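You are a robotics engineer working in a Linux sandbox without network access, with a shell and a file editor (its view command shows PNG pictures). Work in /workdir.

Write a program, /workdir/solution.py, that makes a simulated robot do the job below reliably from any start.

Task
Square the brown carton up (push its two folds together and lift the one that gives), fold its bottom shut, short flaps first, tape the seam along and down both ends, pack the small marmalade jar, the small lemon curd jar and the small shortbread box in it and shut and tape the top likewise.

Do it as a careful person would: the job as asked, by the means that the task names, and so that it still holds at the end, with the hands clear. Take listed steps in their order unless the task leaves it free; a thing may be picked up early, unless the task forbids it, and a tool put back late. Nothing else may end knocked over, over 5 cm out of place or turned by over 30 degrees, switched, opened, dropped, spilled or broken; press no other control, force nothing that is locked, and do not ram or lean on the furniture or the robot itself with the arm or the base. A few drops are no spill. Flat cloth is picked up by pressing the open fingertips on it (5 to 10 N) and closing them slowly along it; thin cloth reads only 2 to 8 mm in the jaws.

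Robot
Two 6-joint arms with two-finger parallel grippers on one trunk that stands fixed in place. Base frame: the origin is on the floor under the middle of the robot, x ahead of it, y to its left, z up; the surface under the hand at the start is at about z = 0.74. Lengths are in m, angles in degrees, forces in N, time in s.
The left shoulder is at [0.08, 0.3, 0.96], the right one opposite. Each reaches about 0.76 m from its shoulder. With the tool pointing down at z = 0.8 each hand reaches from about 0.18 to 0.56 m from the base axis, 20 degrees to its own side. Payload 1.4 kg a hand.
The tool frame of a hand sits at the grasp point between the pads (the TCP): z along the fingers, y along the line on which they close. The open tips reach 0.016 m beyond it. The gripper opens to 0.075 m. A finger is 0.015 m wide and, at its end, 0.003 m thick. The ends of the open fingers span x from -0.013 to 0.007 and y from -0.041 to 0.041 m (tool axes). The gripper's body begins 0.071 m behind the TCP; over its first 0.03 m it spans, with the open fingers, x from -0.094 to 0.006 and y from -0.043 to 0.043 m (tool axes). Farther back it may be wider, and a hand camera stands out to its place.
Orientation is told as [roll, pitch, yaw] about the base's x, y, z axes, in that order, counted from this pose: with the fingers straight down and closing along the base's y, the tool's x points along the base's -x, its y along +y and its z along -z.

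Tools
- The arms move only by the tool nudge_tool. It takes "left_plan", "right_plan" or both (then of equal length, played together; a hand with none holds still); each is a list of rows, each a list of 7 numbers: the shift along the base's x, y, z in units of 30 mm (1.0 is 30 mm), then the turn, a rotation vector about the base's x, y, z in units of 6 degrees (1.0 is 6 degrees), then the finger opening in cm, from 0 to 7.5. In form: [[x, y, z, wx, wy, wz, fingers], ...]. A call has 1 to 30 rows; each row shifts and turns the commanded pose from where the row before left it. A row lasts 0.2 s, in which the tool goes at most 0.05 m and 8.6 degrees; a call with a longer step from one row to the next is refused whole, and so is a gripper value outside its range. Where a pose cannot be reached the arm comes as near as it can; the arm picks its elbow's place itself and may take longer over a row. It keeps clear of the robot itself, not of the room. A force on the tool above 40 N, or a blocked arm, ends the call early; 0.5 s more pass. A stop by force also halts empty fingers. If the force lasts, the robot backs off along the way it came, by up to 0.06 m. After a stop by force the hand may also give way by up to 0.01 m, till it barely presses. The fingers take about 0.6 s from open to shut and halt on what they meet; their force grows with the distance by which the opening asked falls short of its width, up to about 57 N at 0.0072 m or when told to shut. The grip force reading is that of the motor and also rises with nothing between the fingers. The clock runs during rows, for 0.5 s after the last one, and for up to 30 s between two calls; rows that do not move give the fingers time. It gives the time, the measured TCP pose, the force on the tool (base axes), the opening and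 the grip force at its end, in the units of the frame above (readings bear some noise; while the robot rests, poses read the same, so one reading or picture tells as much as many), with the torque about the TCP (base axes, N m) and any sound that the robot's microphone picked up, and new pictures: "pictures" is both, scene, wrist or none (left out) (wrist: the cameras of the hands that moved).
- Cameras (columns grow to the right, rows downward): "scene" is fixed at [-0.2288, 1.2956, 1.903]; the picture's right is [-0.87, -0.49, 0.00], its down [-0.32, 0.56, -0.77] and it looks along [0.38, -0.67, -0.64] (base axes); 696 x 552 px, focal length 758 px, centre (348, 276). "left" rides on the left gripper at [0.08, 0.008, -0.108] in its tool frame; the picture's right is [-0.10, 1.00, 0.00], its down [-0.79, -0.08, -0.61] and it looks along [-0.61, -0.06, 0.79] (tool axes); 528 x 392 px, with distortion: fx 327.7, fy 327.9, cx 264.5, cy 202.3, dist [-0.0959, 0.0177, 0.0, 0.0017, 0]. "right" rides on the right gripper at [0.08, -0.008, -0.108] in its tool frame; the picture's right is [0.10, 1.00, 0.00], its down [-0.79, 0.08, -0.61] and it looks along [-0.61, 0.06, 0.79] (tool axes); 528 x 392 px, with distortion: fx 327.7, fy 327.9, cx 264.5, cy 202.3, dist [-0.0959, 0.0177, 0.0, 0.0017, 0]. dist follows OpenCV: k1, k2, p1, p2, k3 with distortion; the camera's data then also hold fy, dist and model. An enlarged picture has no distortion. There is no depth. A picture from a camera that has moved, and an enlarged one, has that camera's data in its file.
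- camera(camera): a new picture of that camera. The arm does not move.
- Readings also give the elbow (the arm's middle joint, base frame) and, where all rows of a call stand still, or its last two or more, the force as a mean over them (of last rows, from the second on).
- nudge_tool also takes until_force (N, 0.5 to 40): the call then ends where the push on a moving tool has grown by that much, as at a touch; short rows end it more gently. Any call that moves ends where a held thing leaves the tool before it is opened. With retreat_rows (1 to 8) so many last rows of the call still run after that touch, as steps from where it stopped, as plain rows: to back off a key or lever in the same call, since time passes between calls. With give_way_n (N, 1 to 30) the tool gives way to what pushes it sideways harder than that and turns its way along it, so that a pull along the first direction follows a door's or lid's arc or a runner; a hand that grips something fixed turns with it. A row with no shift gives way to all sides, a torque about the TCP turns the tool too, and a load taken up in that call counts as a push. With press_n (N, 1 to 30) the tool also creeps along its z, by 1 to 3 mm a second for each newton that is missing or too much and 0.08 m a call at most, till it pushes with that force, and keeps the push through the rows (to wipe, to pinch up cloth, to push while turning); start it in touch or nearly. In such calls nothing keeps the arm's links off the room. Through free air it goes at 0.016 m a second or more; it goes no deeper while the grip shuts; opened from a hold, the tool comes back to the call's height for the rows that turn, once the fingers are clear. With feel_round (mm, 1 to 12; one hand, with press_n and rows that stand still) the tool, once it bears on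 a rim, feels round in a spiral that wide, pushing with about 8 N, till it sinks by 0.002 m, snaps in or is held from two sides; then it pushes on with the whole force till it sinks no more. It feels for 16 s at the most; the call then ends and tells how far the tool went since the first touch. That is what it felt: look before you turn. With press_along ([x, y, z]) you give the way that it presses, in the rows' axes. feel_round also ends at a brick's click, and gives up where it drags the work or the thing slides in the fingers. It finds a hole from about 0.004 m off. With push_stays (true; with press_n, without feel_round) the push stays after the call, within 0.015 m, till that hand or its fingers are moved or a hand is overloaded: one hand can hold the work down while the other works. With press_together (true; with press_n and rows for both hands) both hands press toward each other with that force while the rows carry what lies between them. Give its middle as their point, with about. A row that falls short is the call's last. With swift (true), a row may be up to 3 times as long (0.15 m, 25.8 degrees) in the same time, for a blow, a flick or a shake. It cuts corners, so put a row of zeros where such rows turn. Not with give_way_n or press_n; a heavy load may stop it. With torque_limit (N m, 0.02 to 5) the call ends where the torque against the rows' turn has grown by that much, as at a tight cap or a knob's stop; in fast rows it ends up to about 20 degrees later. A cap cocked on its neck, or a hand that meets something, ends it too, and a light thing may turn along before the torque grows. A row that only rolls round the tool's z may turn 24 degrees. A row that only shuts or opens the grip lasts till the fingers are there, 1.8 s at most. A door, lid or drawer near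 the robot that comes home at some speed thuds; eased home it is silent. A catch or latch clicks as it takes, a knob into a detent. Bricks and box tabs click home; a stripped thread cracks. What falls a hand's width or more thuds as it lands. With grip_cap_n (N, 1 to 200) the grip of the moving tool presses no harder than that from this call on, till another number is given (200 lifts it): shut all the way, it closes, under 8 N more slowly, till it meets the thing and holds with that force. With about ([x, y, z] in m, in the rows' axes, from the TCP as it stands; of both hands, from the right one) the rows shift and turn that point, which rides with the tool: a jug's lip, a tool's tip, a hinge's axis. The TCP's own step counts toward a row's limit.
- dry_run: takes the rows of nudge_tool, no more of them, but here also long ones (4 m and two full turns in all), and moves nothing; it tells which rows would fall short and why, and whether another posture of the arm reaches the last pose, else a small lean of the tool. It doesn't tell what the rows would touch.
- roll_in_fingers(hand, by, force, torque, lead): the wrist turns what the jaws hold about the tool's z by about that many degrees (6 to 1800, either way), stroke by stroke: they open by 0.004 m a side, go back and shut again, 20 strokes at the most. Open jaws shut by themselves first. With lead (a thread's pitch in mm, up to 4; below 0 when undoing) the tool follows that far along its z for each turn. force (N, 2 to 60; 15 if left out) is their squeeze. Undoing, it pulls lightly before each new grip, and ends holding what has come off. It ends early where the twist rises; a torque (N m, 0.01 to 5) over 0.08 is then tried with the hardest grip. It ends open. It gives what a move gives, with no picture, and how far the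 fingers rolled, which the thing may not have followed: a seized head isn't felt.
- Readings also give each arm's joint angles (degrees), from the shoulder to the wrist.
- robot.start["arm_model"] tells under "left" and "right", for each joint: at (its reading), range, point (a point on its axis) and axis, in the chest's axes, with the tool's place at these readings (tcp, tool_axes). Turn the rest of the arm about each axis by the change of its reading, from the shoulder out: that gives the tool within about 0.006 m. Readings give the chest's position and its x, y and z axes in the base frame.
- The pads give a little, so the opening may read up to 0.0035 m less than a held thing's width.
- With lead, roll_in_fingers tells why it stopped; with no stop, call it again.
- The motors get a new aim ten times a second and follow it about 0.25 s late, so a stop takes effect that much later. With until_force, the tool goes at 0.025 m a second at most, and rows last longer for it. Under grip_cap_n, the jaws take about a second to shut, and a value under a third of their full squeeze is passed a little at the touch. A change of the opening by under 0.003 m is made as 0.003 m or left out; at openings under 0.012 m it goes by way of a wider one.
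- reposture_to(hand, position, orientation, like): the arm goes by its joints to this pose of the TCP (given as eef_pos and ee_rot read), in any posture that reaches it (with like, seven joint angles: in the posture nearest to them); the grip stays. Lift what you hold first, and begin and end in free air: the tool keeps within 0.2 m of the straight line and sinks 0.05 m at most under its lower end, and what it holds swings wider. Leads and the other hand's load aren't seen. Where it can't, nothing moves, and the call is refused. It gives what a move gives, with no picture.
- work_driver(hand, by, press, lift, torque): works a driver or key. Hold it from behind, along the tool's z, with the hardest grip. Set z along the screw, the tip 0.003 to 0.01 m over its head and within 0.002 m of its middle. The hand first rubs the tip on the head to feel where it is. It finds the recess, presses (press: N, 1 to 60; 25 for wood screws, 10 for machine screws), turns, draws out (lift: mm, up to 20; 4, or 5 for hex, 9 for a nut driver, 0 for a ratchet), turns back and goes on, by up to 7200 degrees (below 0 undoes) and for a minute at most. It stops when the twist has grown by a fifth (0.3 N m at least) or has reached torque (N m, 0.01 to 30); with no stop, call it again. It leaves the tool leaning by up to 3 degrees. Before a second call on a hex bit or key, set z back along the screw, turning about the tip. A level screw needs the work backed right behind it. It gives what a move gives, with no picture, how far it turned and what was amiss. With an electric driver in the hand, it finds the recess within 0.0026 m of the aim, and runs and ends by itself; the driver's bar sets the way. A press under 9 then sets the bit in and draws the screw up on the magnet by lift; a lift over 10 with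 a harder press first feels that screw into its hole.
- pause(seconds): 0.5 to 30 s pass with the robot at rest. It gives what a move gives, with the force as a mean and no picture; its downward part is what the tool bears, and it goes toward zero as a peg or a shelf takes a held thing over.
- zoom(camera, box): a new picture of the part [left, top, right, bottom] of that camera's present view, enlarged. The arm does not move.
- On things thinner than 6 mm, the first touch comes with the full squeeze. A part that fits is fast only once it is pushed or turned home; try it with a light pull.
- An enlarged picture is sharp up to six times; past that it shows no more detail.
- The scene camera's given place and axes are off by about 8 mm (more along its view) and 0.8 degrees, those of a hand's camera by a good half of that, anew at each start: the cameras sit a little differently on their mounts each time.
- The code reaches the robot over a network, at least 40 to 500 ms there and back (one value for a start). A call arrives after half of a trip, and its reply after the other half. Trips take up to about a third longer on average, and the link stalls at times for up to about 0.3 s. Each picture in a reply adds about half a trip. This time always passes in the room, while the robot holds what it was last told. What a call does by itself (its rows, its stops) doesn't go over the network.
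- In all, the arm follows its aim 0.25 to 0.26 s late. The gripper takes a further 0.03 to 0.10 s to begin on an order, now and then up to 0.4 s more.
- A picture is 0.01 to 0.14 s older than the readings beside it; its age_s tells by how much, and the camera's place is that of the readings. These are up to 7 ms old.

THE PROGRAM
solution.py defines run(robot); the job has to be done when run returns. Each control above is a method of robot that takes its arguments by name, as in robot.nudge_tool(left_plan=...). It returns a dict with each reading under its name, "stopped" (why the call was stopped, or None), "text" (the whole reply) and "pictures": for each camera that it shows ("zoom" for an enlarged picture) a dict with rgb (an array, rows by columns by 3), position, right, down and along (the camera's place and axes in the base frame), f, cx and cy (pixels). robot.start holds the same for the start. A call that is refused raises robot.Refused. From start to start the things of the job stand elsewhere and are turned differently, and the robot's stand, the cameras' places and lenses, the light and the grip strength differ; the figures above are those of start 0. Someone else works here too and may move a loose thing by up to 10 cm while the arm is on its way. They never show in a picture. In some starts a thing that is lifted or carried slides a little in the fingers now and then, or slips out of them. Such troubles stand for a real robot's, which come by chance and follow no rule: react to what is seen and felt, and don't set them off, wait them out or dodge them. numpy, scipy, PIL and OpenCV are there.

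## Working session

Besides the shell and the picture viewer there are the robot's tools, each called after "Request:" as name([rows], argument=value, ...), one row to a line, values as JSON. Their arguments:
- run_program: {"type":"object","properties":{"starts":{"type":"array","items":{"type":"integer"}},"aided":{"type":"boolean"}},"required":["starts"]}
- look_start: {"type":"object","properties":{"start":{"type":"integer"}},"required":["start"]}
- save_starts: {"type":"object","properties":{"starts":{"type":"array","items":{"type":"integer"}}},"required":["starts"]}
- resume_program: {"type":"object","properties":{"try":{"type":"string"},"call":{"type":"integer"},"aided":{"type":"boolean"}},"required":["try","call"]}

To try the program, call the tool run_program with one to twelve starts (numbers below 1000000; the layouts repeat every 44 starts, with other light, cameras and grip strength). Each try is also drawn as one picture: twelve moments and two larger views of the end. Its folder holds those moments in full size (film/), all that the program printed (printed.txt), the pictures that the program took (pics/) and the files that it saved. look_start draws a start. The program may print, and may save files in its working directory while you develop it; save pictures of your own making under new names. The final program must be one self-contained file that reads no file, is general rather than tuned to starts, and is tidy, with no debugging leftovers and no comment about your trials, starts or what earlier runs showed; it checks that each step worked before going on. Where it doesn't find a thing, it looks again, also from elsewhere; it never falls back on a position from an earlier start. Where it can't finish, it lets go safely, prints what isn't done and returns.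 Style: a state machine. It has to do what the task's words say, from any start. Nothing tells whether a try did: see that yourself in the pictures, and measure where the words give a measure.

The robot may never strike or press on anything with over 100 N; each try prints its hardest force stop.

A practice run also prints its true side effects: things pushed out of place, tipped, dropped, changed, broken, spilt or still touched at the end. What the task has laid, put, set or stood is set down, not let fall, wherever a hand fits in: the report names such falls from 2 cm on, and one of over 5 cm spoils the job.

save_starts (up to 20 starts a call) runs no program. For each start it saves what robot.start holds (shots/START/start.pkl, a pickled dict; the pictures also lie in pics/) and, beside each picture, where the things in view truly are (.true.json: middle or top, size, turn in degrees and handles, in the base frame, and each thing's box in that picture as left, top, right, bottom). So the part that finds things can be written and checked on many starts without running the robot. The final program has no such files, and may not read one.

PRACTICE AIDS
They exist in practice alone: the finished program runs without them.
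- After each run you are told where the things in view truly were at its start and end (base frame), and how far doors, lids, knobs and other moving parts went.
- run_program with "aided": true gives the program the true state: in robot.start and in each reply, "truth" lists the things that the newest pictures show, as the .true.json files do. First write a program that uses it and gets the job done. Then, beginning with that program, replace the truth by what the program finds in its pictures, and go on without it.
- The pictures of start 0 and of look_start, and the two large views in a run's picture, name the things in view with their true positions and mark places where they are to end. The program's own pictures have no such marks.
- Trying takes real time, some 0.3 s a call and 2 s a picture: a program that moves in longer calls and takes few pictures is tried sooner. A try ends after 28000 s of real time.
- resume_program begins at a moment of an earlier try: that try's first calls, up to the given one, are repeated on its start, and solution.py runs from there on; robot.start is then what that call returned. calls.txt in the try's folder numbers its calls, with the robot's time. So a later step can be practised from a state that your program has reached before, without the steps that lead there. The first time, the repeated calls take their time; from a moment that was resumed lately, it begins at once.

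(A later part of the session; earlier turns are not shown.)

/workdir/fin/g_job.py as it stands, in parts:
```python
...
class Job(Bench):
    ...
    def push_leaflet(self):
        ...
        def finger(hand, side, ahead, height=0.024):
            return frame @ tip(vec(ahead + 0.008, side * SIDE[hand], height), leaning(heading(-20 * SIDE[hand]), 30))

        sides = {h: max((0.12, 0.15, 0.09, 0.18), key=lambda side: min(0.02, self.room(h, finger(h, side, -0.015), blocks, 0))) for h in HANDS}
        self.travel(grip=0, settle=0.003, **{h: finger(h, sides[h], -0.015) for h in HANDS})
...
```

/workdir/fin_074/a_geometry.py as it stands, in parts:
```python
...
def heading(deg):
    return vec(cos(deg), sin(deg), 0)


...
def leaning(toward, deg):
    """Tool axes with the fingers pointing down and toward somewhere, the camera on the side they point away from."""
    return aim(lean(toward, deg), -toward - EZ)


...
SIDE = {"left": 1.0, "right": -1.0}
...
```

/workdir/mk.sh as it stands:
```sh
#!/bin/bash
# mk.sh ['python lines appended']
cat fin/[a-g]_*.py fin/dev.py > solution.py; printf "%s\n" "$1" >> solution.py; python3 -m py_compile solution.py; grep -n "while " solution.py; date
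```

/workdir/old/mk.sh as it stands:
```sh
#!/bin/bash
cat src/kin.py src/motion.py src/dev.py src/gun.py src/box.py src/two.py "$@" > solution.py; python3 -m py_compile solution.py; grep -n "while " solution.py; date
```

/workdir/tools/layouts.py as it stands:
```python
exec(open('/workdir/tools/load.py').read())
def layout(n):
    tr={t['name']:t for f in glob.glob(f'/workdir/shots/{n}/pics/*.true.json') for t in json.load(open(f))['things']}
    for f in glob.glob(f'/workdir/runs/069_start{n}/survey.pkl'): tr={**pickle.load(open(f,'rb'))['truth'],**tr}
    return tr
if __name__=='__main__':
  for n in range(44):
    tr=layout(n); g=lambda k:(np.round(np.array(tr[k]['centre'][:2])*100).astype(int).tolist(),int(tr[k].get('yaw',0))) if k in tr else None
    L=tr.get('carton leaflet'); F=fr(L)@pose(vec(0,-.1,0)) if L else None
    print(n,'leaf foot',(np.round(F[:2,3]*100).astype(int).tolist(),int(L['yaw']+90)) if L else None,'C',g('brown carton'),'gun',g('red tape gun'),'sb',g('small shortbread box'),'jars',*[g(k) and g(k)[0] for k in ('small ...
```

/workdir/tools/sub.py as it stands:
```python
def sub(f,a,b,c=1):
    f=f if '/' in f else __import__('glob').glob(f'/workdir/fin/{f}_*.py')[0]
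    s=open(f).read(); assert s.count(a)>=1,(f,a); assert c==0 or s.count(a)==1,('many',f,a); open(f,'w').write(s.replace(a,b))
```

```bash
cd /workdir && sed -n '/^def leaflet/,/^def /p' fin/d_things.py && sed -n '/^def leaning/,/^def /p;/^def tip(/,/^def /p;/^def arm_balls/,/^def /p;/^def aim/,/^def /p' fin/a_geometry.py && cat tools/fj.py
```

```text
def leaflet():
    """It is known by the line where its foot meets the table; its x points the way it leans."""
    parts = [(cuboid((-0.025, -0.23, 0), (0, 0.23, 0)), "table"), (cuboid((0, -0.21, 0), (0.025, 0.21, 0)), "no table")]
    parts += [(cuboid((0, 0.212 * s, 0), (0.012, 0.23 * s, 0)), "table") for s in (1, -1)]
    return Thing("leaflet", parts, [((0.6 * z, -0.215, z), (0.2, 0.215, z + 0.03)) for z in np.arange(0, 0.27, 0.03)], 360, 0.3)
def aim(fingers, camera_side):
    """Tool axes with z along `fingers` and x as near as can be to `camera_side`."""
    z = unit(fingers)
    x = unit(camera_side - z * (z @ camera_side))
    return np.column_stack([x, np.cross(z, x), z])


def leaning(toward, deg):
def leaning(toward, deg):
    """Tool axes with the fingers pointing down and toward somewhere, the camera on the side they point away from."""
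    return aim(lean(toward, deg), -toward - EZ)


def block(T, low, high):
def tip(p, R):
    """The tool pose that puts the fingertips at p."""
    return pose(p - R[:, 2] * TIP, R)


def tip_of(T):
def arm_balls(hand, q, opening, held=()):
    """Centres and radii of balls that cover the arm and what it holds, for one or many sets of joint angles."""
    T, points, axes = arm_frames(hand, q)
    finger = FINGER_BALLS + vec(0, opening / 2, 0, 0)
    tool = np.vstack([finger, finger * vec(1, -1, 1, 1), PALM_BALLS, *held])
    _, root, elbow, knuckle, wrist, _ = np.moveaxis(points, -2, 0)
    motor = axes[..., 4, :] * SIDE[hand]
    links = [(wrist + motor * 0.04, 0.045), (wrist + motor * 0.075, 0.045), (knuckle, 0.052), ((knuckle + wrist) / 2 + motor * 0.03, 0.042)]
    links += [(knuckle + t * (elbow - knuckle), 0.04) for t in np.linspace(0.2, 1, 6)]
    links += [(elbow + t * (root - elbow), 0.042) for t in (0.17, 0.34, 0.5)]
    centres = tool[:, :3] @ np.swapaxes(T[..., :3, :3], -1, -2) + T[..., None, :3, 3]
    return np.concatenate([centres, np.stack([c for c, _ in links], -2)], -2), np.r_[tool[:, 3], [r for _, r in links]]


def gaze(camera, target, roll=0.0):
"""offline check of the whole job on an ideal robot with stubbed perception: python3 tools/fj.py START.. [-v]"""
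exec(open('/workdir/tools/layouts.py').read().split("if __name__")[0])
import traceback
VERB='-v' in sys.argv
class Fake:
    class Refused(Exception): pass
    def __init__(s,n):
        s.n=n; s.start=pickle.load(open(f'/workdir/shots/{n}/start.pkl','rb')); s.T={h:read_pose(s.start,h) for h in HANDS}; s.W={h:.075 for h in HANDS}; s.t=0.; s.calls=0; s.pics=0
    def reply(s,**k):
        r=dict(clock=round(s.t,1),stopped=None,text='',pictures={},**k); s.calls+=1
        for h in HANDS:
            r[h+'_eef_pos']=s.T[h][:3,3]; r[h+'_ee_rot']=Rotation.from_matrix(s.T[h][:3,:3]@DOWN.T).as_euler('xyz',degrees=True); r[h+'_ft_force']=np.zeros(3); r[h+'_gripper_width']=s.W[h]
        return r
    def nudge_tool(s,left_plan=None,right_plan=None,**k):
        P={h:p for h,p in (('left',left_plan),('right',right_plan)) if p}
        for i in range(len(next(iter(P.values())))):
            for h,p in P.items():
                r=np.array(p[i]); s.T[h]=pose(s.T[h][:3,3]+r[:3]*.03,from_rotvec(r[3:6]*6)@s.T[h][:3,:3]); s.W[h]=r[6]/100
                assert norm(r[:3])*.03<=.05 and norm(r[3:6])*6<=8.6 and 0<=r[6]<=7.5,r
            s.t+=.2
        s.t+=.8
        return s.reply()
JOINT_LAG*=0; JOINT_PLAY*=0
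Thing.refine=lambda s,v,T:(T,1.)
Box.match=lambda s,v:(1,1)
Box.bare_length=lambda s,v:0
def agreement(*a): return (2,1)
class FJ(Job):
    def at(s,h): return s.arms[h].goal
    def view(s,h): s.robot.t+=.4; s.robot.pics+=1
    def survey(s):
        s.survey_views(); tr=layout(s.robot.n)
        if 'red tape gun' not in tr: tr['red tape gun']=dict(centre=[.45,tr['small shortbread box']['centre'][1]-.18],yaw=5)
        tp=true_poses(tr,s.robot.n)
        s.flat.pose,s.gun.pose=tp['carton'],tp['gun']
        for t,k in zip(s.items,('short','lemon','marm')): t.pose=tp[k]
        far=max(tp['carton'][0,3]+.2,*[t.pose[0,3]+.08 for t in s.items if abs(t.pose[1,3])<.3],.56)
        s.leaflet.pose=fr(tr['carton leaflet'])@pose(vec(0,-.1,0),rot(EZ,90)) if 'carton leaflet' in tr else on_table(far,.03)
        near=s.leaflet.pose[0,3]-.46; r=tp['gun'][1,3]-.22; s.edges=np.array([[near,r],[near+.69,r+1.28]])
        if 'SPOT' in os.environ: s.leaflet.pose=shifted(s.leaflet.pose,EX*(float(os.environ['SPOT'])-s.free_reach()))
        s.travel(**REST); s.spot=s.free_reach(); s.leaflet_home=s.leaflet.pose
    def search(s,*a): return True
    def orient_flat(s,v): pass
    def see_box(s):
        v=s.look(s.box.middle(),s.free_hands())
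        if s.box.lying: s.box.skew=min(s.box.skew,10)
        return v
    def fingers(s,h,o,f=200):
        super().fingers(h,o,f)
        fr_=sys._getframe(1)
        return np.mean(fr_.f_locals['thing'].widths) if fr_.f_code.co_name=='lift' else .0025
    def still_held(s,t): return True
    def take_stock(s):
        s.unsure=False; s.see_box()
    def move(s,*a,**k):
        s.heard+='rip'; who=sys._getframe(1); who=who.f_back if who.f_code.co_name in('travel','move','roll') else who; who=f'{who.f_code.co_name}:{who.f_lineno}'
        log_=[]
        for h in HANDS:
            if h in k:
                arm=s.arms[h]
                def hf(T,f,arm=arm,h=h):
                    o=Arm.head_for(arm,T,f); log_.append((h,arm.q,arm.grip,o)); return o
                arm.head_for=hf
        q0={h:s.arms[h].q for h in HANDS}
        super().move(*a,**k)
        Q={h:np.array([q for g,q,_,_ in log_ if g==h] or [q0[h]]) for h in HANDS}
        B={h:s.arms[h].balls(Q[h]) for h in HANDS}
        for h in HANDS:
            if h in k:
                c,r=B[h]; m=min((Q[h]-JOINT_RANGE[:,0]).min(),(JOINT_RANGE[:,1]-Q[h]).min(),Q[h][:,2].min()-20)
                if m<2: s.warn(f'{h} joint margin {m:.0f}',who)
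                for name,bl in [('trunk',TRUNK),('leaflet',s.leaflet.blocks() if s.leaflet.pose is not None else []),('wall',s.obstacles()[-2:] if s.edges is not None else [])]+[(t.name,t.blocks()) for t in [s.gun,*s.items] if t in s.loose_things() and s.target is not t]:
                    d=(distance_to(bl,c)-r).min()
                    D=distance_to(bl,c)-r; i,j=np.unravel_index(D.argmin(),D.shape)
                    if d<-.003: s.warn(f'{h[0]} {name} {d*1000:.0f} row{i}/{len(D)} b{j} {mm(c[i,j])}',who)
                d=(c[...,2]-r-TABLE)[:,30:30+len(PALM_BALLS)].min()
                if d<0: s.warn(f'{h} table {d*1000:.0f}',who)
        d=between_balls(B['left'],B['right'])
        if d.min()<(-.018 if 'tape' in who else .002): s.warn(f'arms {d.min()*1000:.0f} row{d.min(1).argmin()}/{len(d)} ball{d.min(0).argmin()}',who)
    target=None
    def lift(s,t,*a): s.target=t; super().lift(t,*a)
    def warn(s,m,who): s.notes.append(f'{m}@{who}')
    def next_state(s):
        st=super().next_state(); s.target=None
        if '-q' in sys.argv and st and st.__name__=='square_up': st=None
        if getattr(s,'cur',None):
            line=f'{s.cur} {s.robot.t-s.t0:.0f}s'+(f' cpu{time.time()-s.c0:.0f}' if time.time()-s.c0>4 else '')
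            s.seq.append(line)
            if s.cur in('make_room','return_gun') and '-m' in sys.argv: print('   ',s.cur,[(t.name[:5],mm(t.pose[:2,3]).tolist(),round(azimuth(t.pose[:3,0]))) for t in (s.gun,*s.items) if t.pose is not s.was.get(t)])
            s.was={t:t.pose for t in (s.gun,*s.items)}
            if VERB or s.notes: print('  ',line,s.box and s.box.place.round(2),*dict.fromkeys(s.notes),flush=True)
        else: s.seq=[]
        s.cur=st and st.__name__; s.t0=s.robot.t; s.c0=time.time(); s.notes=[]
        return st
    def let_go(s,*a):
        if sys.exc_info()[0]: print('     at',[f'{f.name}:{f.lineno}' for f in traceback.extract_tb(sys.exc_info()[2])][1:5]); 
        if sum(s.setbacks.values())>2: raise SystemError
        super().let_go(*a)
if __name__=='__main__':
  for n in [int(a) for a in sys.argv[1:] if a.isdigit()]:
    R=Fake(n); t=time.time(); J=FJ(R); print('== start',n)
    try: J.run()
    except SystemError: pass
    except Exception: traceback.print_exc(file=sys.stdout)
    print(n,'spot',J.spot and round(J.spot,2),'t',round(R.t),'calls',R.calls,'pics',R.pics,'cpu',round(time.time()-t),' '.join(f'{k}×{len(list(g))}' for k,g in itertools.groupby(x.split()[0] for x in J.seq)) if '-s' in sys.argv else '',flush=True)
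```

```bash
cd /workdir && python3 - <<'E'
exec(open('/workdir/tools/sub.py').read())
sub('g', "leaning(heading(-20 * SIDE[hand]), 30))\n\n        sides", "leaning(heading(-20 * SIDE[hand]), 38))\n\n        sides")
E
SPOT=.43 timeout 200 python3 tools/fj.py 36 -q 2>&1 | tail -8 | cut -c1-400; ./mk.sh
```

```text
== start 36
   push_leaflet 10s None l leaflet -22 row6/9 b2 [534 138 786]@push_leaflet:1409 r leaflet -22 row6/9 b16 [ 474 -100  786]@push_leaflet:1409 l leaflet -16 row0/2 b0 [527 140 782]@push_leaflet:1410 r leaflet -16 row0/2 b14 [468 -99 782]@push_leaflet:1410
Not done: square the carton up; shut and tape the bottom; pack the shortbread box; pack the lemon curd jar; pack the marmalade jar; shut and tape the top; put the tape gun back
36 spot 0.47 t 127 calls 61 pics 30 cpu 6 
872:    It is TALL while it stands on its unfolded top flaps and LOW once its bottom is shut. Lying, it has its back wall uppermost.
1728:        """Lay a strip up the right end and along the seam while the left hand holds the carton, and cut it beyond the left end."""
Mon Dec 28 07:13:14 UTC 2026
```

Request:
run_program(starts=[36,14,29,34], aided=true)

```text
start 36: the program ran to its end; ended at 647 s after 350 calls; force stops 0; side effects: gr carton is still touched; picture: runs/077_start36/film.png
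truly, at the start (base frame, m): brown carton middle [0.312, 0.156, 0.742], turned -113.0 degrees; small marmalade jar middle [0.311, 0.326, 0.771], turned -103.0 degrees; brown carton inside top [0.275, 0.172, 0.813], turned -113.0 degrees; small lemon curd jar middle [0.399, 0.312, 0.771], turned 89.0 degrees; small shortbread box middle [0.264, -0.156, 0.76], turned 9.0 degrees; brown carton back wall middle [0.257, 0.027, 0.751], turned to 178.0 degrees (shut 90.0, open 0.0); brown carton back top flap middle [0.332, -0.004, 0.751], turned to 0.0 degrees (shut 90.0, open 0.0); brown carton right top flap middle [0.316, -0.031, 0.744], turned to -0.0 degrees (shut 90.0, open 0.0); brown carton back bottom flap middle [0.182, 0.059, 0.751], turned to 0.0 degrees (shut 90.0, open 0.0); brown carton front top flap middle [0.386, 0.124, 0.742], turned to 0.0 degrees (shut 90.0, open 0.0); brown carton left wall middle [0.323, 0.184, 0.748], turned to 2.0 degrees (shut 90.0, open 0.0); brown carton front bottom flap middle [0.237, 0.188, 0.742], turned to 0.0 degrees (shut 90.0, open 0.0); brown carton left top flap middle [0.395, 0.154, 0.748], turned to 0.0 degrees (shut 90.0, open 0.0); brown carton left bottom flap middle [0.252, 0.214, 0.748], turned to 0.0 degrees (shut 90.0, open 0.0); carton leaflet middle [0.564, 0.003, 0.873], turned -104.0 degrees; red tape gun middle [0.343, -0.364, 0.769], turned 25.0 degrees
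truly, at the end (base frame, m): brown carton middle [0.381, 0.104, 0.853], turned -5.0 degrees; small marmalade jar middle [0.296, 0.36, 0.771], turned -103.0 degrees; brown carton inside top [0.456, 0.136, 0.845], turned -5.0 degrees; small lemon curd jar middle [0.4, 0.366, 0.771], turned 89.0 degrees; small shortbread box middle [0.241, -0.491, 0.76], turned -62.0 degrees; brown carton right wall middle [0.464, 0.096, 0.949], turned to 87.7 degrees (shut 90.0, open 0.0); brown carton right bottom flap middle [0.465, 0.138, 0.914], turned to 89.9 degrees (shut 90.0, open 0.0); brown carton front bottom flap middle [0.421, 0.146, 0.849], turned to 90.2 degrees (shut 90.0, open 0.0); brown carton front top flap middle [0.373, 0.023, 0.853], turned to -1.3 degrees (shut 90.0, open 0.0); brown carton right top flap middle [0.457, 0.019, 0.948], turned to 1.1 degrees (shut 90.0, open 0.0); brown carton back bottom flap middle [0.493, 0.139, 0.847], turned to 89.9 degrees (shut 90.0, open 0.0); brown carton left bottom flap middle [0.448, 0.139, 0.782], turned to 90.5 degrees (shut 90.0, open 0.0); brown carton back wall middle [0.524, 0.09, 0.843], turned to 92.3 degrees (shut 90.0, open 0.0); brown carton back top flap middle [0.513, 0.01, 0.843], turned to 6.3 degrees (shut 90.0, open 0.0); brown carton left wall middle [0.441, 0.098, 0.747], turned to 87.7 degrees (shut 90.0, open 0.0); brown carton left top flap middle [0.434, 0.021, 0.747], turned to 1.3 degrees (shut 90.0, open 0.0)
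truly, parts that move: brown carton back wall turns from 90 (shut) to 0 (open) degrees: 178 at the start, 45 to 178 on the way, 92.3 at the end; brown carton back top flap turns from 90 (shut) to 0 (open) degrees: 0 at the start, -0.3 to 18.8 on the way, 6.3 at the end; brown carton right top flap turns from 90 (shut) to 0 (open) degrees: -0 at the start, -1 to 1.1 on the way, 1.1 at the end; brown carton back bottom flap turns from 90 (shut) to 0 (open) degrees: 0 at the start, -31.1 to 90.4 on the way, 89.9 at the end; brown carton front top flap turns from 90 (shut) to 0 (open) degrees: 0 at the start, -10.2 to 5.2 on the way, -1.3 at the end; brown carton left wall turns from 90 (shut) to 0 (open) degrees: 2 at the start, 2 to 135 on the way, 87.7 at the end; brown carton front bottom flap turns from 90 (shut) to 0 (open) degrees: 0 at the start, -9.3 to 90.4 on the way, 90.2 at the end; brown carton left top flap turns from 90 (shut) to 0 (open) degrees: 0 at the start, 0 to 1.3 on the way, 1.3 at the end
fold_left: the left flap has not folded
fold_left: the left flap has not folded
tape: a row fell short
tape: the tape has not taken on the carton's top
tape: a row fell short
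fold_right: the left hand has not got the flap
fold_right: the left hand has not got the flap
stopped in fold_right

start 14: the program ran to its end; ended at 987 s after 619 calls; force stops 0; side effects: none; picture: runs/077_start14/film.png
truly, at the start (base frame, m): brown carton middle [0.282, 0.063, 0.742], turned -118.0 degrees; small marmalade jar middle [0.257, 0.288, 0.771], turned 12.0 degrees; brown carton inside top [0.247, 0.082, 0.813], turned -118.0 degrees; small lemon curd jar middle [0.375, 0.282, 0.771], turned -25.0 degrees; small shortbread box middle [0.47, -0.231, 0.76], turned -174.0 degrees; brown carton back wall middle [0.216, -0.06, 0.751], turned to 178.0 degrees (shut 90.0, open 0.0); brown carton back top flap middle [0.287, -0.099, 0.751], turned to 0.0 degrees (shut 90.0, open 0.0); brown carton front top flap middle [0.354, 0.024, 0.742], turned to 0.0 degrees (shut 90.0, open 0.0); brown carton left wall middle [0.296, 0.089, 0.748], turned to 2.0 degrees (shut 90.0, open 0.0); brown carton back bottom flap middle [0.144, -0.022, 0.751], turned to 0.0 degrees (shut 90.0, open 0.0); brown carton left top flap middle [0.364, 0.052, 0.748], turned to 0.0 degrees (shut 90.0, open 0.0); brown carton front bottom flap middle [0.21, 0.101, 0.742], turned to 0.0 degrees (shut 90.0, open 0.0); brown carton left bottom flap middle [0.228, 0.126, 0.748], turned to 0.0 degrees (shut 90.0, open 0.0); carton leaflet middle [0.61, 0.063, 0.873], turned -107.0 degrees; red tape gun middle [0.426, -0.386, 0.769], turned 9.0 degrees
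truly, at the end (base frame, m): brown carton middle [0.298, -0.015, 0.787], turned 96.0 degrees; small lemon curd jar middle [0.334, -0.072, 0.779], turned -22.0 degrees; small shortbread box middle [0.394, -0.038, 0.769], turned 91.0 degrees; brown carton front top flap middle [0.297, -0.015, 0.869], turned to 1.0 degrees (shut 90.0, open 0.0); brown carton left top flap middle [0.379, -0.106, 0.866], turned to 0.0 degrees (shut 90.0, open 0.0); brown carton right top flap middle [0.361, 0.066, 0.849], turned to 59.7 degrees (shut 90.0, open 0.0); brown carton right wall middle [0.358, 0.097, 0.789], turned to 87.2 degrees (shut 90.0, open 0.0); brown carton back top flap middle [0.439, 0.007, 0.872], turned to -1.3 degrees (shut 90.0, open 0.0); brown carton left wall middle [0.38, -0.105, 0.789], turned to 87.2 degrees (shut 90.0, open 0.0); brown carton right bottom flap middle [0.364, 0.062, 0.747], turned to 89.7 degrees (shut 90.0, open 0.0); brown carton front bottom flap middle [0.334, -0.011, 0.742], turned to 89.9 degrees (shut 90.0, open 0.0); brown carton back wall middle [0.44, 0.007, 0.79], turned to 92.8 degrees (shut 90.0, open 0.0); red tape gun middle [0.367, -0.444, 0.769], turned 69.0 degrees
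truly, parts that move: brown carton back wall turns from 90 (shut) to 0 (open) degrees: 178 at the start, 45 to 178 on the way, 92.8 at the end; brown carton back top flap turns from 90 (shut) to 0 (open) degrees: 0 at the start, -12.1 to 18.9 on the way, -1.3 at the end; brown carton front top flap turns from 90 (shut) to 0 (open) degrees: 0 at the start, -2.2 to 4.8 on the way, 1 at the end; brown carton left wall turns from 90 (shut) to 0 (open) degrees: 2 at the start, 2 to 135 on the way, 87.2 at the end; brown carton back bottom flap turns from 90 (shut) to 0 (open) degrees: 0 at the start, -26.7 to 88.9 on the way, 88.9 at the end; brown carton left top flap turns from 90 (shut) to 0 (open) degrees: 0 at the start, 0 to 0 on the way, 0 at the end; brown carton front bottom flap turns from 90 (shut) to 0 (open) degrees: 0 at the start, -1.5 to 90.4 on the way, 89.9 at the end; brown carton left bottom flap turns from 90 (shut) to 0 (open) degrees: 0 at the start, 0 to 169.1 on the way, 89.7 at the end
drag_flat: a row fell short
drag_flat: a row fell short
fold_left: the left flap has not folded
fold_long: the back flap does not go down
fold_long: the long flaps are not both down
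take_gun: stopped in row 1 (right hand): the held thing left the tool
crease_left: the left flap springs back
stopped in crease_left

start 29: the program ran to its end; ended at 945 s after 541 calls; force stops 0; side effects: none; picture: runs/077_start29/film.png
truly, at the start (base frame, m): brown carton middle [0.406, -0.091, 0.742], turned -14.0 degrees; small marmalade jar middle [0.455, 0.123, 0.771], turned -119.0 degrees; brown carton inside top [0.396, -0.129, 0.813], turned -14.0 degrees; small lemon curd jar middle [0.59, 0.207, 0.771], turned -41.0 degrees; small shortbread box middle [0.445, -0.327, 0.76], turned 15.0 degrees; brown carton left bottom flap middle [0.358, -0.159, 0.748], turned to 0.0 degrees (shut 90.0, open 0.0); brown carton front bottom flap middle [0.386, -0.17, 0.742], turned to 0.0 degrees (shut 90.0, open 0.0); brown carton left wall middle [0.377, -0.084, 0.748], turned to 2.0 degrees (shut 90.0, open 0.0); brown carton back bottom flap middle [0.522, -0.204, 0.751], turned to 0.0 degrees (shut 90.0, open 0.0); brown carton left top flap middle [0.396, -0.008, 0.748], turned to 0.0 degrees (shut 90.0, open 0.0); brown carton back wall middle [0.542, -0.125, 0.751], turned to 178.0 degrees (shut 90.0, open 0.0); brown carton front top flap middle [0.426, -0.012, 0.742], turned to 0.0 degrees (shut 90.0, open 0.0); brown carton back top flap middle [0.562, -0.046, 0.751], turned to 0.0 degrees (shut 90.0, open 0.0); brown carton right top flap middle [0.59, -0.057, 0.744], turned to -0.0 degrees (shut 90.0, open 0.0); red tape gun middle [0.537, -0.508, 0.769], turned 13.0 degrees
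truly, at the end (base frame, m): brown carton middle [0.451, -0.021, 0.787], turned -70.0 degrees; brown carton right wall middle [0.419, -0.143, 0.787], turned to 89.0 degrees (shut 90.0, open 0.0); brown carton right top flap middle [0.406, -0.109, 0.829], turned to 91.0 degrees (shut 90.0, open 0.0); red tape gun middle [0.526, -0.509, 0.769], turned 14.0 degrees; brown carton back top flap middle [0.35, -0.061, 0.833], turned to 90.2 degrees (shut 90.0, open 0.0); brown carton back wall middle [0.317, -0.073, 0.787], turned to 91.0 degrees (shut 90.0, open 0.0); brown carton front top flap middle [0.417, -0.033, 0.833], turned to 90.3 degrees (shut 90.0, open 0.0); brown carton left wall middle [0.348, 0.048, 0.787], turned to 89.0 degrees (shut 90.0, open 0.0); brown carton left top flap middle [0.361, 0.015, 0.829], turned to 90.0 degrees (shut 90.0, open 0.0)
truly, parts that move: brown carton left bottom flap turns from 90 (shut) to 0 (open) degrees: 0 at the start, 0 to 170.2 on the way, 89.7 at the end; brown carton front bottom flap turns from 90 (shut) to 0 (open) degrees: 0 at the start, -1.5 to 90.4 on the way, 90 at the end; brown carton left wall turns from 90 (shut) to 0 (open) degrees: 2 at the start, 2 to 135 on the way, 89 at the end; brown carton back bottom flap turns from 90 (shut) to 0 (open) degrees: 0 at the start, -22.1 to 90.4 on the way, 90 at the end; brown carton left top flap turns from 90 (shut) to 0 (open) degrees: 0 at the start, 0 to 101.6 on the way, 90 at the end; brown carton back wall turns from 90 (shut) to 0 (open) degrees: 178 at the start, 45 to 178 on the way, 91 at the end; brown carton front top flap turns from 90 (shut) to 0 (open) degrees: 0 at the start, -1.9 to 90.4 on the way, 90.3 at the end; brown carton back top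 flap turns from 90 (shut) to 0 (open) degrees: 0 at the start, -7.9 to 90.3 on the way, 90.2 at the end
pack: the left hand cannot reach [0.595 0.2   0.794]
Done.

start 34: the program ran to its end; ended at 618 s after 345 calls; force stops 0; side effects: none; picture: runs/077_start34/film.png
truly, at the start (base frame, m): brown carton middle [0.297, 0.253, 0.742], turned -78.0 degrees; small marmalade jar middle [0.447, 0.391, 0.771], turned -84.0 degrees; brown carton inside top [0.258, 0.245, 0.813], turned -78.0 degrees; small lemon curd jar middle [0.269, 0.426, 0.771], turned 154.0 degrees; small shortbread box middle [0.285, -0.059, 0.76], turned 86.0 degrees; brown carton back bottom flap middle [0.246, 0.099, 0.751], turned to 0.0 degrees (shut 90.0, open 0.0); brown carton back wall middle [0.326, 0.116, 0.751], turned to 178.0 degrees (shut 90.0, open 0.0); brown carton back top flap middle [0.405, 0.132, 0.751], turned to 0.0 degrees (shut 90.0, open 0.0); brown carton left wall middle [0.291, 0.282, 0.748], turned to 2.0 degrees (shut 90.0, open 0.0); brown carton left top flap middle [0.367, 0.298, 0.748], turned to 0.0 degrees (shut 90.0, open 0.0); brown carton left bottom flap middle [0.215, 0.266, 0.748], turned to 0.0 degrees (shut 90.0, open 0.0); brown carton front top flap middle [0.377, 0.269, 0.742], turned to 0.0 degrees (shut 90.0, open 0.0); brown carton front bottom flap middle [0.217, 0.236, 0.742], turned to 0.0 degrees (shut 90.0, open 0.0); carton leaflet middle [0.638, 0.051, 0.873], turned -97.0 degrees; red tape gun middle [0.361, -0.318, 0.769], turned 6.0 degrees
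truly, at the end (base frame, m): brown carton middle [0.313, -0.006, 0.787], turned 97.0 degrees; small marmalade jar middle [0.468, 0.399, 0.771], turned -85.0 degrees; small lemon curd jar middle [0.253, 0.389, 0.771], turned -123.0 degrees; small shortbread box middle [0.419, -0.034, 0.767], turned 96.0 degrees; red tape gun middle [0.377, -0.409, 0.769], turned 41.0 degrees; brown carton right top flap middle [0.372, 0.104, 0.865], turned to 0.2 degrees (shut 90.0, open 0.0); brown carton left top flap middle [0.396, -0.098, 0.865], turned to 0.0 degrees (shut 90.0, open 0.0); brown carton left wall middle [0.396, -0.098, 0.787], turned to 89.2 degrees (shut 90.0, open 0.0); brown carton right wall middle [0.372, 0.105, 0.787], turned to 89.2 degrees (shut 90.0, open 0.0); brown carton front top flap middle [0.313, -0.006, 0.869], turned to 0.6 degrees (shut 90.0, open 0.0); brown carton left bottom flap middle [0.391, -0.062, 0.746], turned to 89.9 degrees (shut 90.0, open 0.0)
truly, parts that move: brown carton back bottom flap turns from 90 (shut) to 0 (open) degrees: 0 at the start, -21.6 to 90.3 on the way, 90.1 at the end; brown carton back wall turns from 90 (shut) to 0 (open) degrees: 178 at the start, 45 to 178 on the way, 90.8 at the end; brown carton back top flap turns from 90 (shut) to 0 (open) degrees: 0 at the start, -9.8 to 2.3 on the way, 0.5 at the end; brown carton left wall turns from 90 (shut) to 0 (open) degrees: 2 at the start, 2 to 135 on the way, 89.2 at the end; brown carton left top flap turns from 90 (shut) to 0 (open) degrees: 0 at the start, 0 to 0 on the way, 0 at the end; brown carton left bottom flap turns from 90 (shut) to 0 (open) degrees: 0 at the start, 0 to 170.7 on the way, 89.9 at the end; brown carton front top flap turns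 from 90 (shut) to 0 (open) degrees: 0 at the start, -0.8 to 4.8 on the way, 0.6 at the end; brown carton front bottom flap turns from 90 (shut) to 0 (open) degrees: 0 at the start, -1.5 to 90.4 on the way, 90.2 at the end
pack: the lemon curd jar is not held right
pack: the lemon curd jar has been moved
pack: stopped in row 1 (left hand): the held thing left the tool
find_slipped: a row fell short
find_slipped: a row fell short
find_slipped: a row fell short
find_slipped: a row fell short
stopped in find_slipped
```

```bash
cd /workdir && cat tools/lg.sh; tools/lg.sh 077 34 | cut -c1-230 | tail -32; grep -h TEXT runs/077_start34/log.txt | cut -c1-600 | tail -6
```

```text
#!/bin/bash
# lg.sh RUN START [pattern] : state/box/find/trouble lines;  lg.sh RUN START FROM TO : all lines between calls
f=/workdir/runs/$1_start$2/log.txt
if [ -n "$4" ]; then awk -v a=$3 -v b=$4 '{if (match($0,/ c[0-9]+ /)) n=substr($0,RSTART+2,RLENGTH-3)+0; if (n>=a && n<=b) print}' $f | sed 's/, /,/g; s/^ *//' | cut -c1-210
else grep -v "^   c" $f | grep -E "${3:-.}" | sed "s/, /,/g; s/ | true/ |/; s/^ *//; s/'//g; s/: /:/g; s/\.0\b//g; s/ tilt 0//" | cut -c1-200; fi
FIND c273 shortbread box [460,-480] -> [474,-473] -150 share 0.79 | [490,-467,760] 30 0
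BOX c279 exp[378,3][-84,2,2,2,0,0] est[378,2][-84,2,3,2,2,1]  sc[0.95] 1s | M[380,4,787] yaw 96 tilt 90 wall 89.2 {l:0,r:0.2,f:0.6,b:1.4}
BOX c290 exp[378,2][-84,2,3,2,2,1] est[382,1][-83,1,1,3,2,1]  sc[0.83] 5s | M[384,3,787] yaw 97 tilt 90 wall 89.2 {l:0,r:0.2,f:0.6,b:0.5}
== c290 t526 real791 pack
FIND c292 lemon curd jar [262,428] -> [264,428] 0 share 0.91 | [269,426,771] 154 0
!! TROUBLE pack the lemon curd jar is not held right [pack:1836,lift:1460,lift:1215]
== c298 t544 real808 take_stock
BOX c301 exp[382,1][-83,1,1,3,2,1] est[384,2][-83,1,3,3,2,2]  sc[0.84] 5s | M[384,3,787] yaw 97 tilt 90 wall 89.2 {l:0,r:0.2,f:0.6,b:0.5}
== c301 t547 real813 pack
FIND c305 lemon curd jar [264,428] -> [199,364] 0 share 0 | [205,365,771] 147 0
!! TROUBLE pack the lemon curd jar has been moved [pack:1836,lift:1460,lift:1206]
== c307 t558 real825 take_stock
BOX c310 exp[384,2][-83,1,3,3,2,2] est[384,3][-83,1,2,3,2,1]  sc[0.84] 4s | M[384,3,787] yaw 97 tilt 90 wall 89.2 {l:0,r:0.2,f:0.6,b:0.5}
== c310 t560 real829 pack
FIND c312 lemon curd jar [199,364] -> [201,362] 0 share 0.93 | [205,365,771] 147 0
== c322 t580 real852 pack
FIND c324 lemon curd jar [240,380] -> [244,385] -90 share 0.63 | [249,387,771] -120 0
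BOX c329 exp[384,3][-83,1,2,3,2,1] est[383,6][-84,-1,2,2,0,0]  sc[0.91] 1s | M[384,3,787] yaw 97 tilt 90 wall 89.2 {l:0,r:0.2,f:0.6,b:0.5}
!! TROUBLE pack stopped in row 1 (left hand):the held thing left the tool [pack:1840,travel:549,move:524,send:1957]
== c335 t603 real878 find_slipped
TEXT 
!! TROUBLE find_slipped a row fell short [find_slipped:1878,look:1095,travel:549,move:524]
== c338 t607 real882 find_slipped
TEXT 
!! TROUBLE find_slipped a row fell short [find_slipped:1878,look:1095,travel:549,move:524]
== c341 t612 real886 find_slipped
TEXT 
!! TROUBLE find_slipped a row fell short [find_slipped:1878,look:1095,travel:549,move:524]
== c344 t616 real890 find_slipped
TEXT 
!! TROUBLE find_slipped a row fell short [find_slipped:1878,look:1095,travel:549,move:524]
== end 893
   TEXT 
   TEXT 
   TEXT 
   TEXT 
```

```bash
cd /workdir && tools/lg.sh 077 36 | cut -c1-230; grep -h TEXT runs/077_start36/log.txt | cut -c1-600 | tail -6
```

```text
== c0 t0 real0 survey
calibrate 3927 0.29 [[0.1,-1.3,1.7,-3.5,-0.6,-2.8],[-0.4,-0.4,0.1,-1.1,-0.6,2.9]]
== c31 t50 real98 make_room
FIND c33 tape gun [346,-363] -> [345,-364] 26 share 0.61 | [343,-364,769] 25 0
== c41 t66 real121 make_room
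FIND c43 shortbread box [266,-155] -> [265,-156] 8 share 0.79 | [264,-156,760] 9 0
== c53 t86 real148 make_room
FIND c55 marmalade jar [317,325] -> [323,324] 0 share 0.69 | [311,326,771] -103 0
== c65 t102 real170 make_room
FIND c67 lemon curd jar [403,310] -> [405,310] 0 share 0.82 | [399,312,771] 89 0
== c77 t118 real192 push_leaflet
FIND c85 leaflet [504,6] -> [504,24] -11 share 0.43 | [0] None None
== c85 t131 real212 drag_flat
FIND c92 carton [285,93] -> [291,87] -109 share 0.63 | [312,156,742] -113 0
FIND c101 carton [340,0] -> [332,19] -96 share 0.9 | [335,86,742] -96 0
== c101 t154 real244 square_up
FIND c104 carton [332,19] -> [331,14] -96 share 0.9 | [335,86,742] -96 0
BOX c125 exp[300,81][-97,10,0,9,1,0] est[298,78][-97,12,0,6,4,0] lying sc[0.88] 2s | M[338,69,812] yaw -96 wall 80 {l:0,r:-0,f:0.1,b:0}
== c125 t194 real304 stand_up
BOX c135 exp[365,0][-85,12,0,6,4,0] est[381,20][-84,15,0,6,20,11]  sc[0.92] 4s | M[371,20,856] yaw -84 tilt 90 wall 76.2 {l:0,r:-0,f:0.1,b:4.6}
== c135 t215 real336 fold_left
BOX c145 exp[381,1][-84,0,53,6,20,11] est[386,3][-88,12,7,1,0,7]  sc[0.91] 6s | M[376,1,856] yaw -88 tilt 90 wall 79.2 {l:1.3,r:-0,f:0.1,b:0.9}
!! TROUBLE fold_left the left flap has not folded [fold_left:1624]
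== c147 t239 real370 take_stock
BOX c150 exp[386,3][-88,12,7,1,0,7] est[386,1][-88,12,5,3,0,6]  sc[0.91] 5s | M[376,1,856] yaw -88 tilt 90 wall 79.2 {l:1.3,r:-0,f:0.1,b:0.9}
== c150 t242 real374 fold_left
BOX c156 exp[365,0][-85,12,5,3,0,0] est[374,9][-84,12,1,5,0,7]  sc[0.92] 1s | M[362,11,856] yaw -84 tilt 90 wall 80.2 {l:1.3,r:-0,f:0.1,b:2.2}
BOX c169 exp[374,-6][-84,0,53,5,0,7] est[352,33][-83,9,4,5,0,5]  sc[0.91,0.9] 16s | M[342,32,856] yaw -84 tilt 90 wall 82.6 {l:29.6,r:0,f:-1.4,b:-0.9}
!! TROUBLE fold_left the left flap has not folded [fold_left:1624]
== c171 t285 real434 take_stock
BOX c174 exp[352,33][-83,9,4,5,0,5] est[352,31][-83,10,30,4,0,5]  sc[0.91] 5s | M[342,32,856] yaw -84 tilt 90 wall 82.6 {l:29.6,r:0,f:-1.4,b:-0.9}
== c174 t288 real439 fold_left
BOX c183 exp[365,0][-85,10,30,4,0,0] est[371,8][-84,10,32,4,0,5]  sc[0.92] 3s | M[358,12,857] yaw -84 tilt 90 wall 82.5 {l:29.6,r:0,f:-1.5,b:1.3}
BOX c194 exp[372,-5][-84,0,53,4,0,5] est[367,12][-84,6,55,6,0,6]  sc[0.92] 9s | M[358,9,856] yaw -85 tilt 90 wall 87.3 {l:50.7,r:0,f:-1.5,b:1.2}
== c194 t322 real484 crease_left
BOX c201 exp[367,12][-84,6,90,6,0,6] est[372,13][-84,4,88,5,0,6]  sc[0.91] 5s | M[364,14,856] yaw -84 tilt 90 wall 87.2 {l:103.7,r:0,f:-1.4,b:1.1}
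== c201 t337 real502 fold_right
BOX c206 exp[373,8][-84,4,88,5,0,0] est[368,15][-86,-1,108,3,3,3]  sc[0.95] 2s | M[365,13,856] yaw -84 tilt 90 wall 87.2 {l:103.6,r:0,f:-1.4,b:-0.4}
BOX c214 exp[357,-50][-70,-1,108,88,3,40] est[349,-52][-72,-2,93,91,0,45]  sc[0.96] 6s | M[344,-46,857] yaw -70 tilt 90 wall 87.2 {l:92.1,r:88.5,f:-1.4,b:43.5}
== c214 t363 real545 fold_long
BOX c229 exp[349,-52][-72,-2,93,91,90,90] est[355,-47][-70,-1,90,86,92,92]  sc[0.96] 5s | M[348,-44,856] yaw -69 tilt 90 wall 87.4 {l:92.1,r:90,f:90.3,b:90.2}
== c229 t390 real587 take_gun
FIND c231 tape gun [360,-420] -> [362,-423] 71 share 0.79 | [360,-424,769] 71 0
== c238 t409 real613 tape
TEXT 
!! TROUBLE tape a row fell short [tape:1748,move:524,send:1957,send:502]
== c254 t447 real667 take_stock
BOX c260 exp[355,-47][-70,-1,90,86,92,92] est[322,8][-72,-1,91,88,91,91]  sc[0.88,0.88] 11s | M[314,10,856] yaw -72 tilt 90 wall 87.2 {l:92,r:90,f:90.3,b:90}
== c260 t453 real678 steer
BOX c268 exp[357,-50][-70,-1,91,88,91,91] est[361,-61][-71,2,98,91,91,92]  sc[0.93] 5s | M[352,-58,856] yaw -72 tilt 90 wall 87.2 {l:92,r:89.9,f:90.3,b:89.9}
== c268 t467 real696 take_gun
FIND c270 tape gun [362,-423] -> [366,-417] 70 share 0.75 | [364,-418,769] 70 0
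BOX c276 exp[361,-61][-71,2,98,91,91,92] est[362,-63][-72,5,136,101,105,93]  sc[0.92] 1s | M[352,-58,856] yaw -72 tilt 90 wall 87.2 {l:92,f:90.3,b:89.9}
== c279 t491 real728 tape
!! TROUBLE tape the tape has not taken on the cartons top [tape:1764]
== c297 t540 real806 take_stock
BOX c300 exp[362,-63][-72,5,136,101,105,93] est[367,-73][-72,4,135,93,106,95]  sc[0.93] 6s | M[358,-70,856] yaw -72 tilt 90 wall 87.2 {l:92,r:90,f:90,b:90.3}
== c300 t542 real812 take_gun
FIND c302 tape gun [366,-417] -> [367,-413] 70 share 0.76 | [365,-413,769] 69 0
BOX c308 exp[367,-73][-72,4,135,93,106,95] est[369,-74][-72,6,136,100,91,92]  sc[0.92] 1s | M[358,-70,856] yaw -72 tilt 90 wall 87.2 {l:92,f:90,b:90.3}
== c311 t566 real845 tape
TEXT 
!! TROUBLE tape a row fell short [tape:1748,move:524,send:1957,send:502]
== c327 t604 real914 take_stock
BOX c333 exp[369,-74][-72,6,136,100,91,92] est[453,63][4,3,47,34,33,0]  sc[0.85,0.81] 14s | M[418,96,843] yaw -1 tilt 92 wall 87.9 {l:90.5,r:90,f:90.3,b:90}
== c333 t610 real927 fold_right
!! TROUBLE fold_right the left hand has not got the flap [fold_right:1651,pinch:1567]
== c341 t631 real947 take_stock
BOX c344 exp[453,63][4,3,47,34,33,0] est[463,62][-3,3,52,1,23,23]  sc[0.82] 7s | M[432,98,843] yaw -6 tilt 92 wall 87.8 {l:90.5,r:89.9,f:90.3,b:90}
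== c344 t634 real954 fold_right
!! TROUBLE fold_right the left hand has not got the flap [fold_right:1651,pinch:1567]
== end 968
   TEXT 
   TEXT 
```

```bash
cd /workdir && ls runs/077_start34 | grep -v pkl | head; grep -n "" runs/077_start34/calls.txt | sed -n '333,340p' | cut -c1-420; tools/lg.sh 077 34 328 340; grep -n "" runs/077_start36/calls.txt | sed -n '254,256p' | cut -c1-420;  tools/lg.sh 077 36 238 256
```

```text
calls.txt
film
film.png
log.txt
pics
printed.txt
solution.py
333:333 598.4 s nudge_tool
334:334 600.1 s nudge_tool
335:335 603.2 s nudge_tool
336:336 604.8 s nudge_tool
337:337 605.7 s nudge_tool
338:338 607.4 s nudge_tool
339:339 609.3 s nudge_tool
340:340 610.1 s nudge_tool
c328 t592 lift:1219<lift:1460 L[5,3,2] a1 f[2,-2,-5] w44 
BOX c329 exp[384,3][-83,1,2,3,2,1] est[383,6][-84,-1,2,2,0,0]  sc[0.91] 1s | true M[384,3,787] yaw 97.0 tilt 90 wall 89.2 {'l': 0.0,'r': 0.2,'f': 0.6,'b': 0.5}
c331 t595 travel:549<pack:1840 R[2,6,6] a2 f[3,2,2] w75 
c331 t595 travel:549<pack:1840 L[0,0,0] a0 f[0,1,-1] w0 
!! TROUBLE pack stopped in row 1 (left hand): the held thing left the tool ['pack:1840','travel:549','move:524','send:1957']
c332 t598 travel:549<withdraw:1913 R[-3,-1,0] a0 f[1,1,3] w75 
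c333 t598 unpinch:1571<put_by:1907 L[0,1,0] a0 f[2,-2,-2] w0 
c334 t600 fingers:564<unpinch:1572 L[0,1,0] a0 f[0,-1,-2] w60 
c335 t603 travel:549<withdraw:1913 L[-2,2,2] a1 f[-6,-3,-4] w60 
== c335 t603 real878 find_slipped
TEXT 
c336 t605 travel:549<look:1095 L[-1,1,0] a0 f[1,0,3] w75 
!! TROUBLE find_slipped a row fell short ['find_slipped:1878','look:1095','travel:549','move:524']
c337 t606 travel:549<withdraw:1913 R[-5,0,-2] a1 f[-2,1,0] w75 
c338 t607 travel:549<withdraw:1913 L[-5,1,-6] a1 f[-6,-1,-4] w75 
== c338 t607 real882 find_slipped
TEXT 
c339 t609 travel:549<look:1095 L[0,-1,0] a0 f[1,3,3] w75 
!! TROUBLE find_slipped a row fell short ['find_slipped:1878','look:1095','travel:549','move:524']
c340 t610 travel:549<withdraw:1913 R[-5,1,-3] a1 f[-6,1,-2] w75 
254:254 447.0 s nudge_tool
255:255 450.1 s nudge_tool
256:256 450.2 s camera
c238 t409 travel:549<take_gun:1724 R[2,3,3] a1 f[8,0,-1] w22 
== c238 t409 real613 tape
c239 t410 tape:1737<<module>:74 R[0,1,-1] a0 f[0,-2,1] w22 
c240 t413 tape:1740<<module>:74 R[-2,4,0] a1 f[10,-3,-4] w22 L[0,-3,-3] a1 f[-3,4,8] w46 
c241 t418 tape:1743<<module>:74 R[0,-1,-1] a0 f[-3,-7,-8] w22 L[1,1,-4] a2 f[-1,1,11] w46  rip,rip 
c242 t420 tape:1745<<module>:74 R[0,1,-4] a1 f[1,-2,5] w22 
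c243 t423 tape:1746<<module>:74 R[2,-8,0] a2 f[-1,-9,2] w22  rip 
TEXT 
c244 t424 tape:1748<<module>:74 L[0,1,0] a0 f[-1,0,10] w46 
!! TROUBLE tape a row fell short ['tape:1748','move:524','send:1957','send:502']
c245 t426 rise:1910<put_by:1901 R[-1,-7,6] a3 f[1,0,-9] w22 
c246 t432 travel:549<set_down:1238 R[-5,-3,2] a2 f[-8,6,-3] w22  snap 
c247 t433 set_down:1241<put_by:1902 R[5,5,7] a2 f[1,0,2] w22 
c248 t434 release:1232<set_down:1242 R[5,6,3] a3 f[1,-1,6] w22 
c249 t436 fingers:564<release:1233 R[1,7,-3] a2 f[1,0,3] w75 
c250 t437 set_down:1243<put_by:1902 R[10,1,3] a3 f[-1,1,-4] w75 
c251 t441 travel:549<withdraw:1913 R[2,8,1] a2 f[-2,0,-4] w75 
c252 t442 unpinch:1571<put_by:1907 L[0,0,0] a0 f[-1,2,12] w46 
c253 t443 fingers:564<unpinch:1572 L[0,0,0] a0 f[-1,3,10] w60 
c254 t447 travel:549<withdraw:1913 L[-40,45,-37] a13 f[-7,-5,-3] w60 
== c254 t447 real667 take_stock
c255 t450 travel:549<look:1095 R[-8,6,2] a3 f[1,-1,-6] w75 L[-40,46,-43] a13 f[1,0,-6] w74 
```

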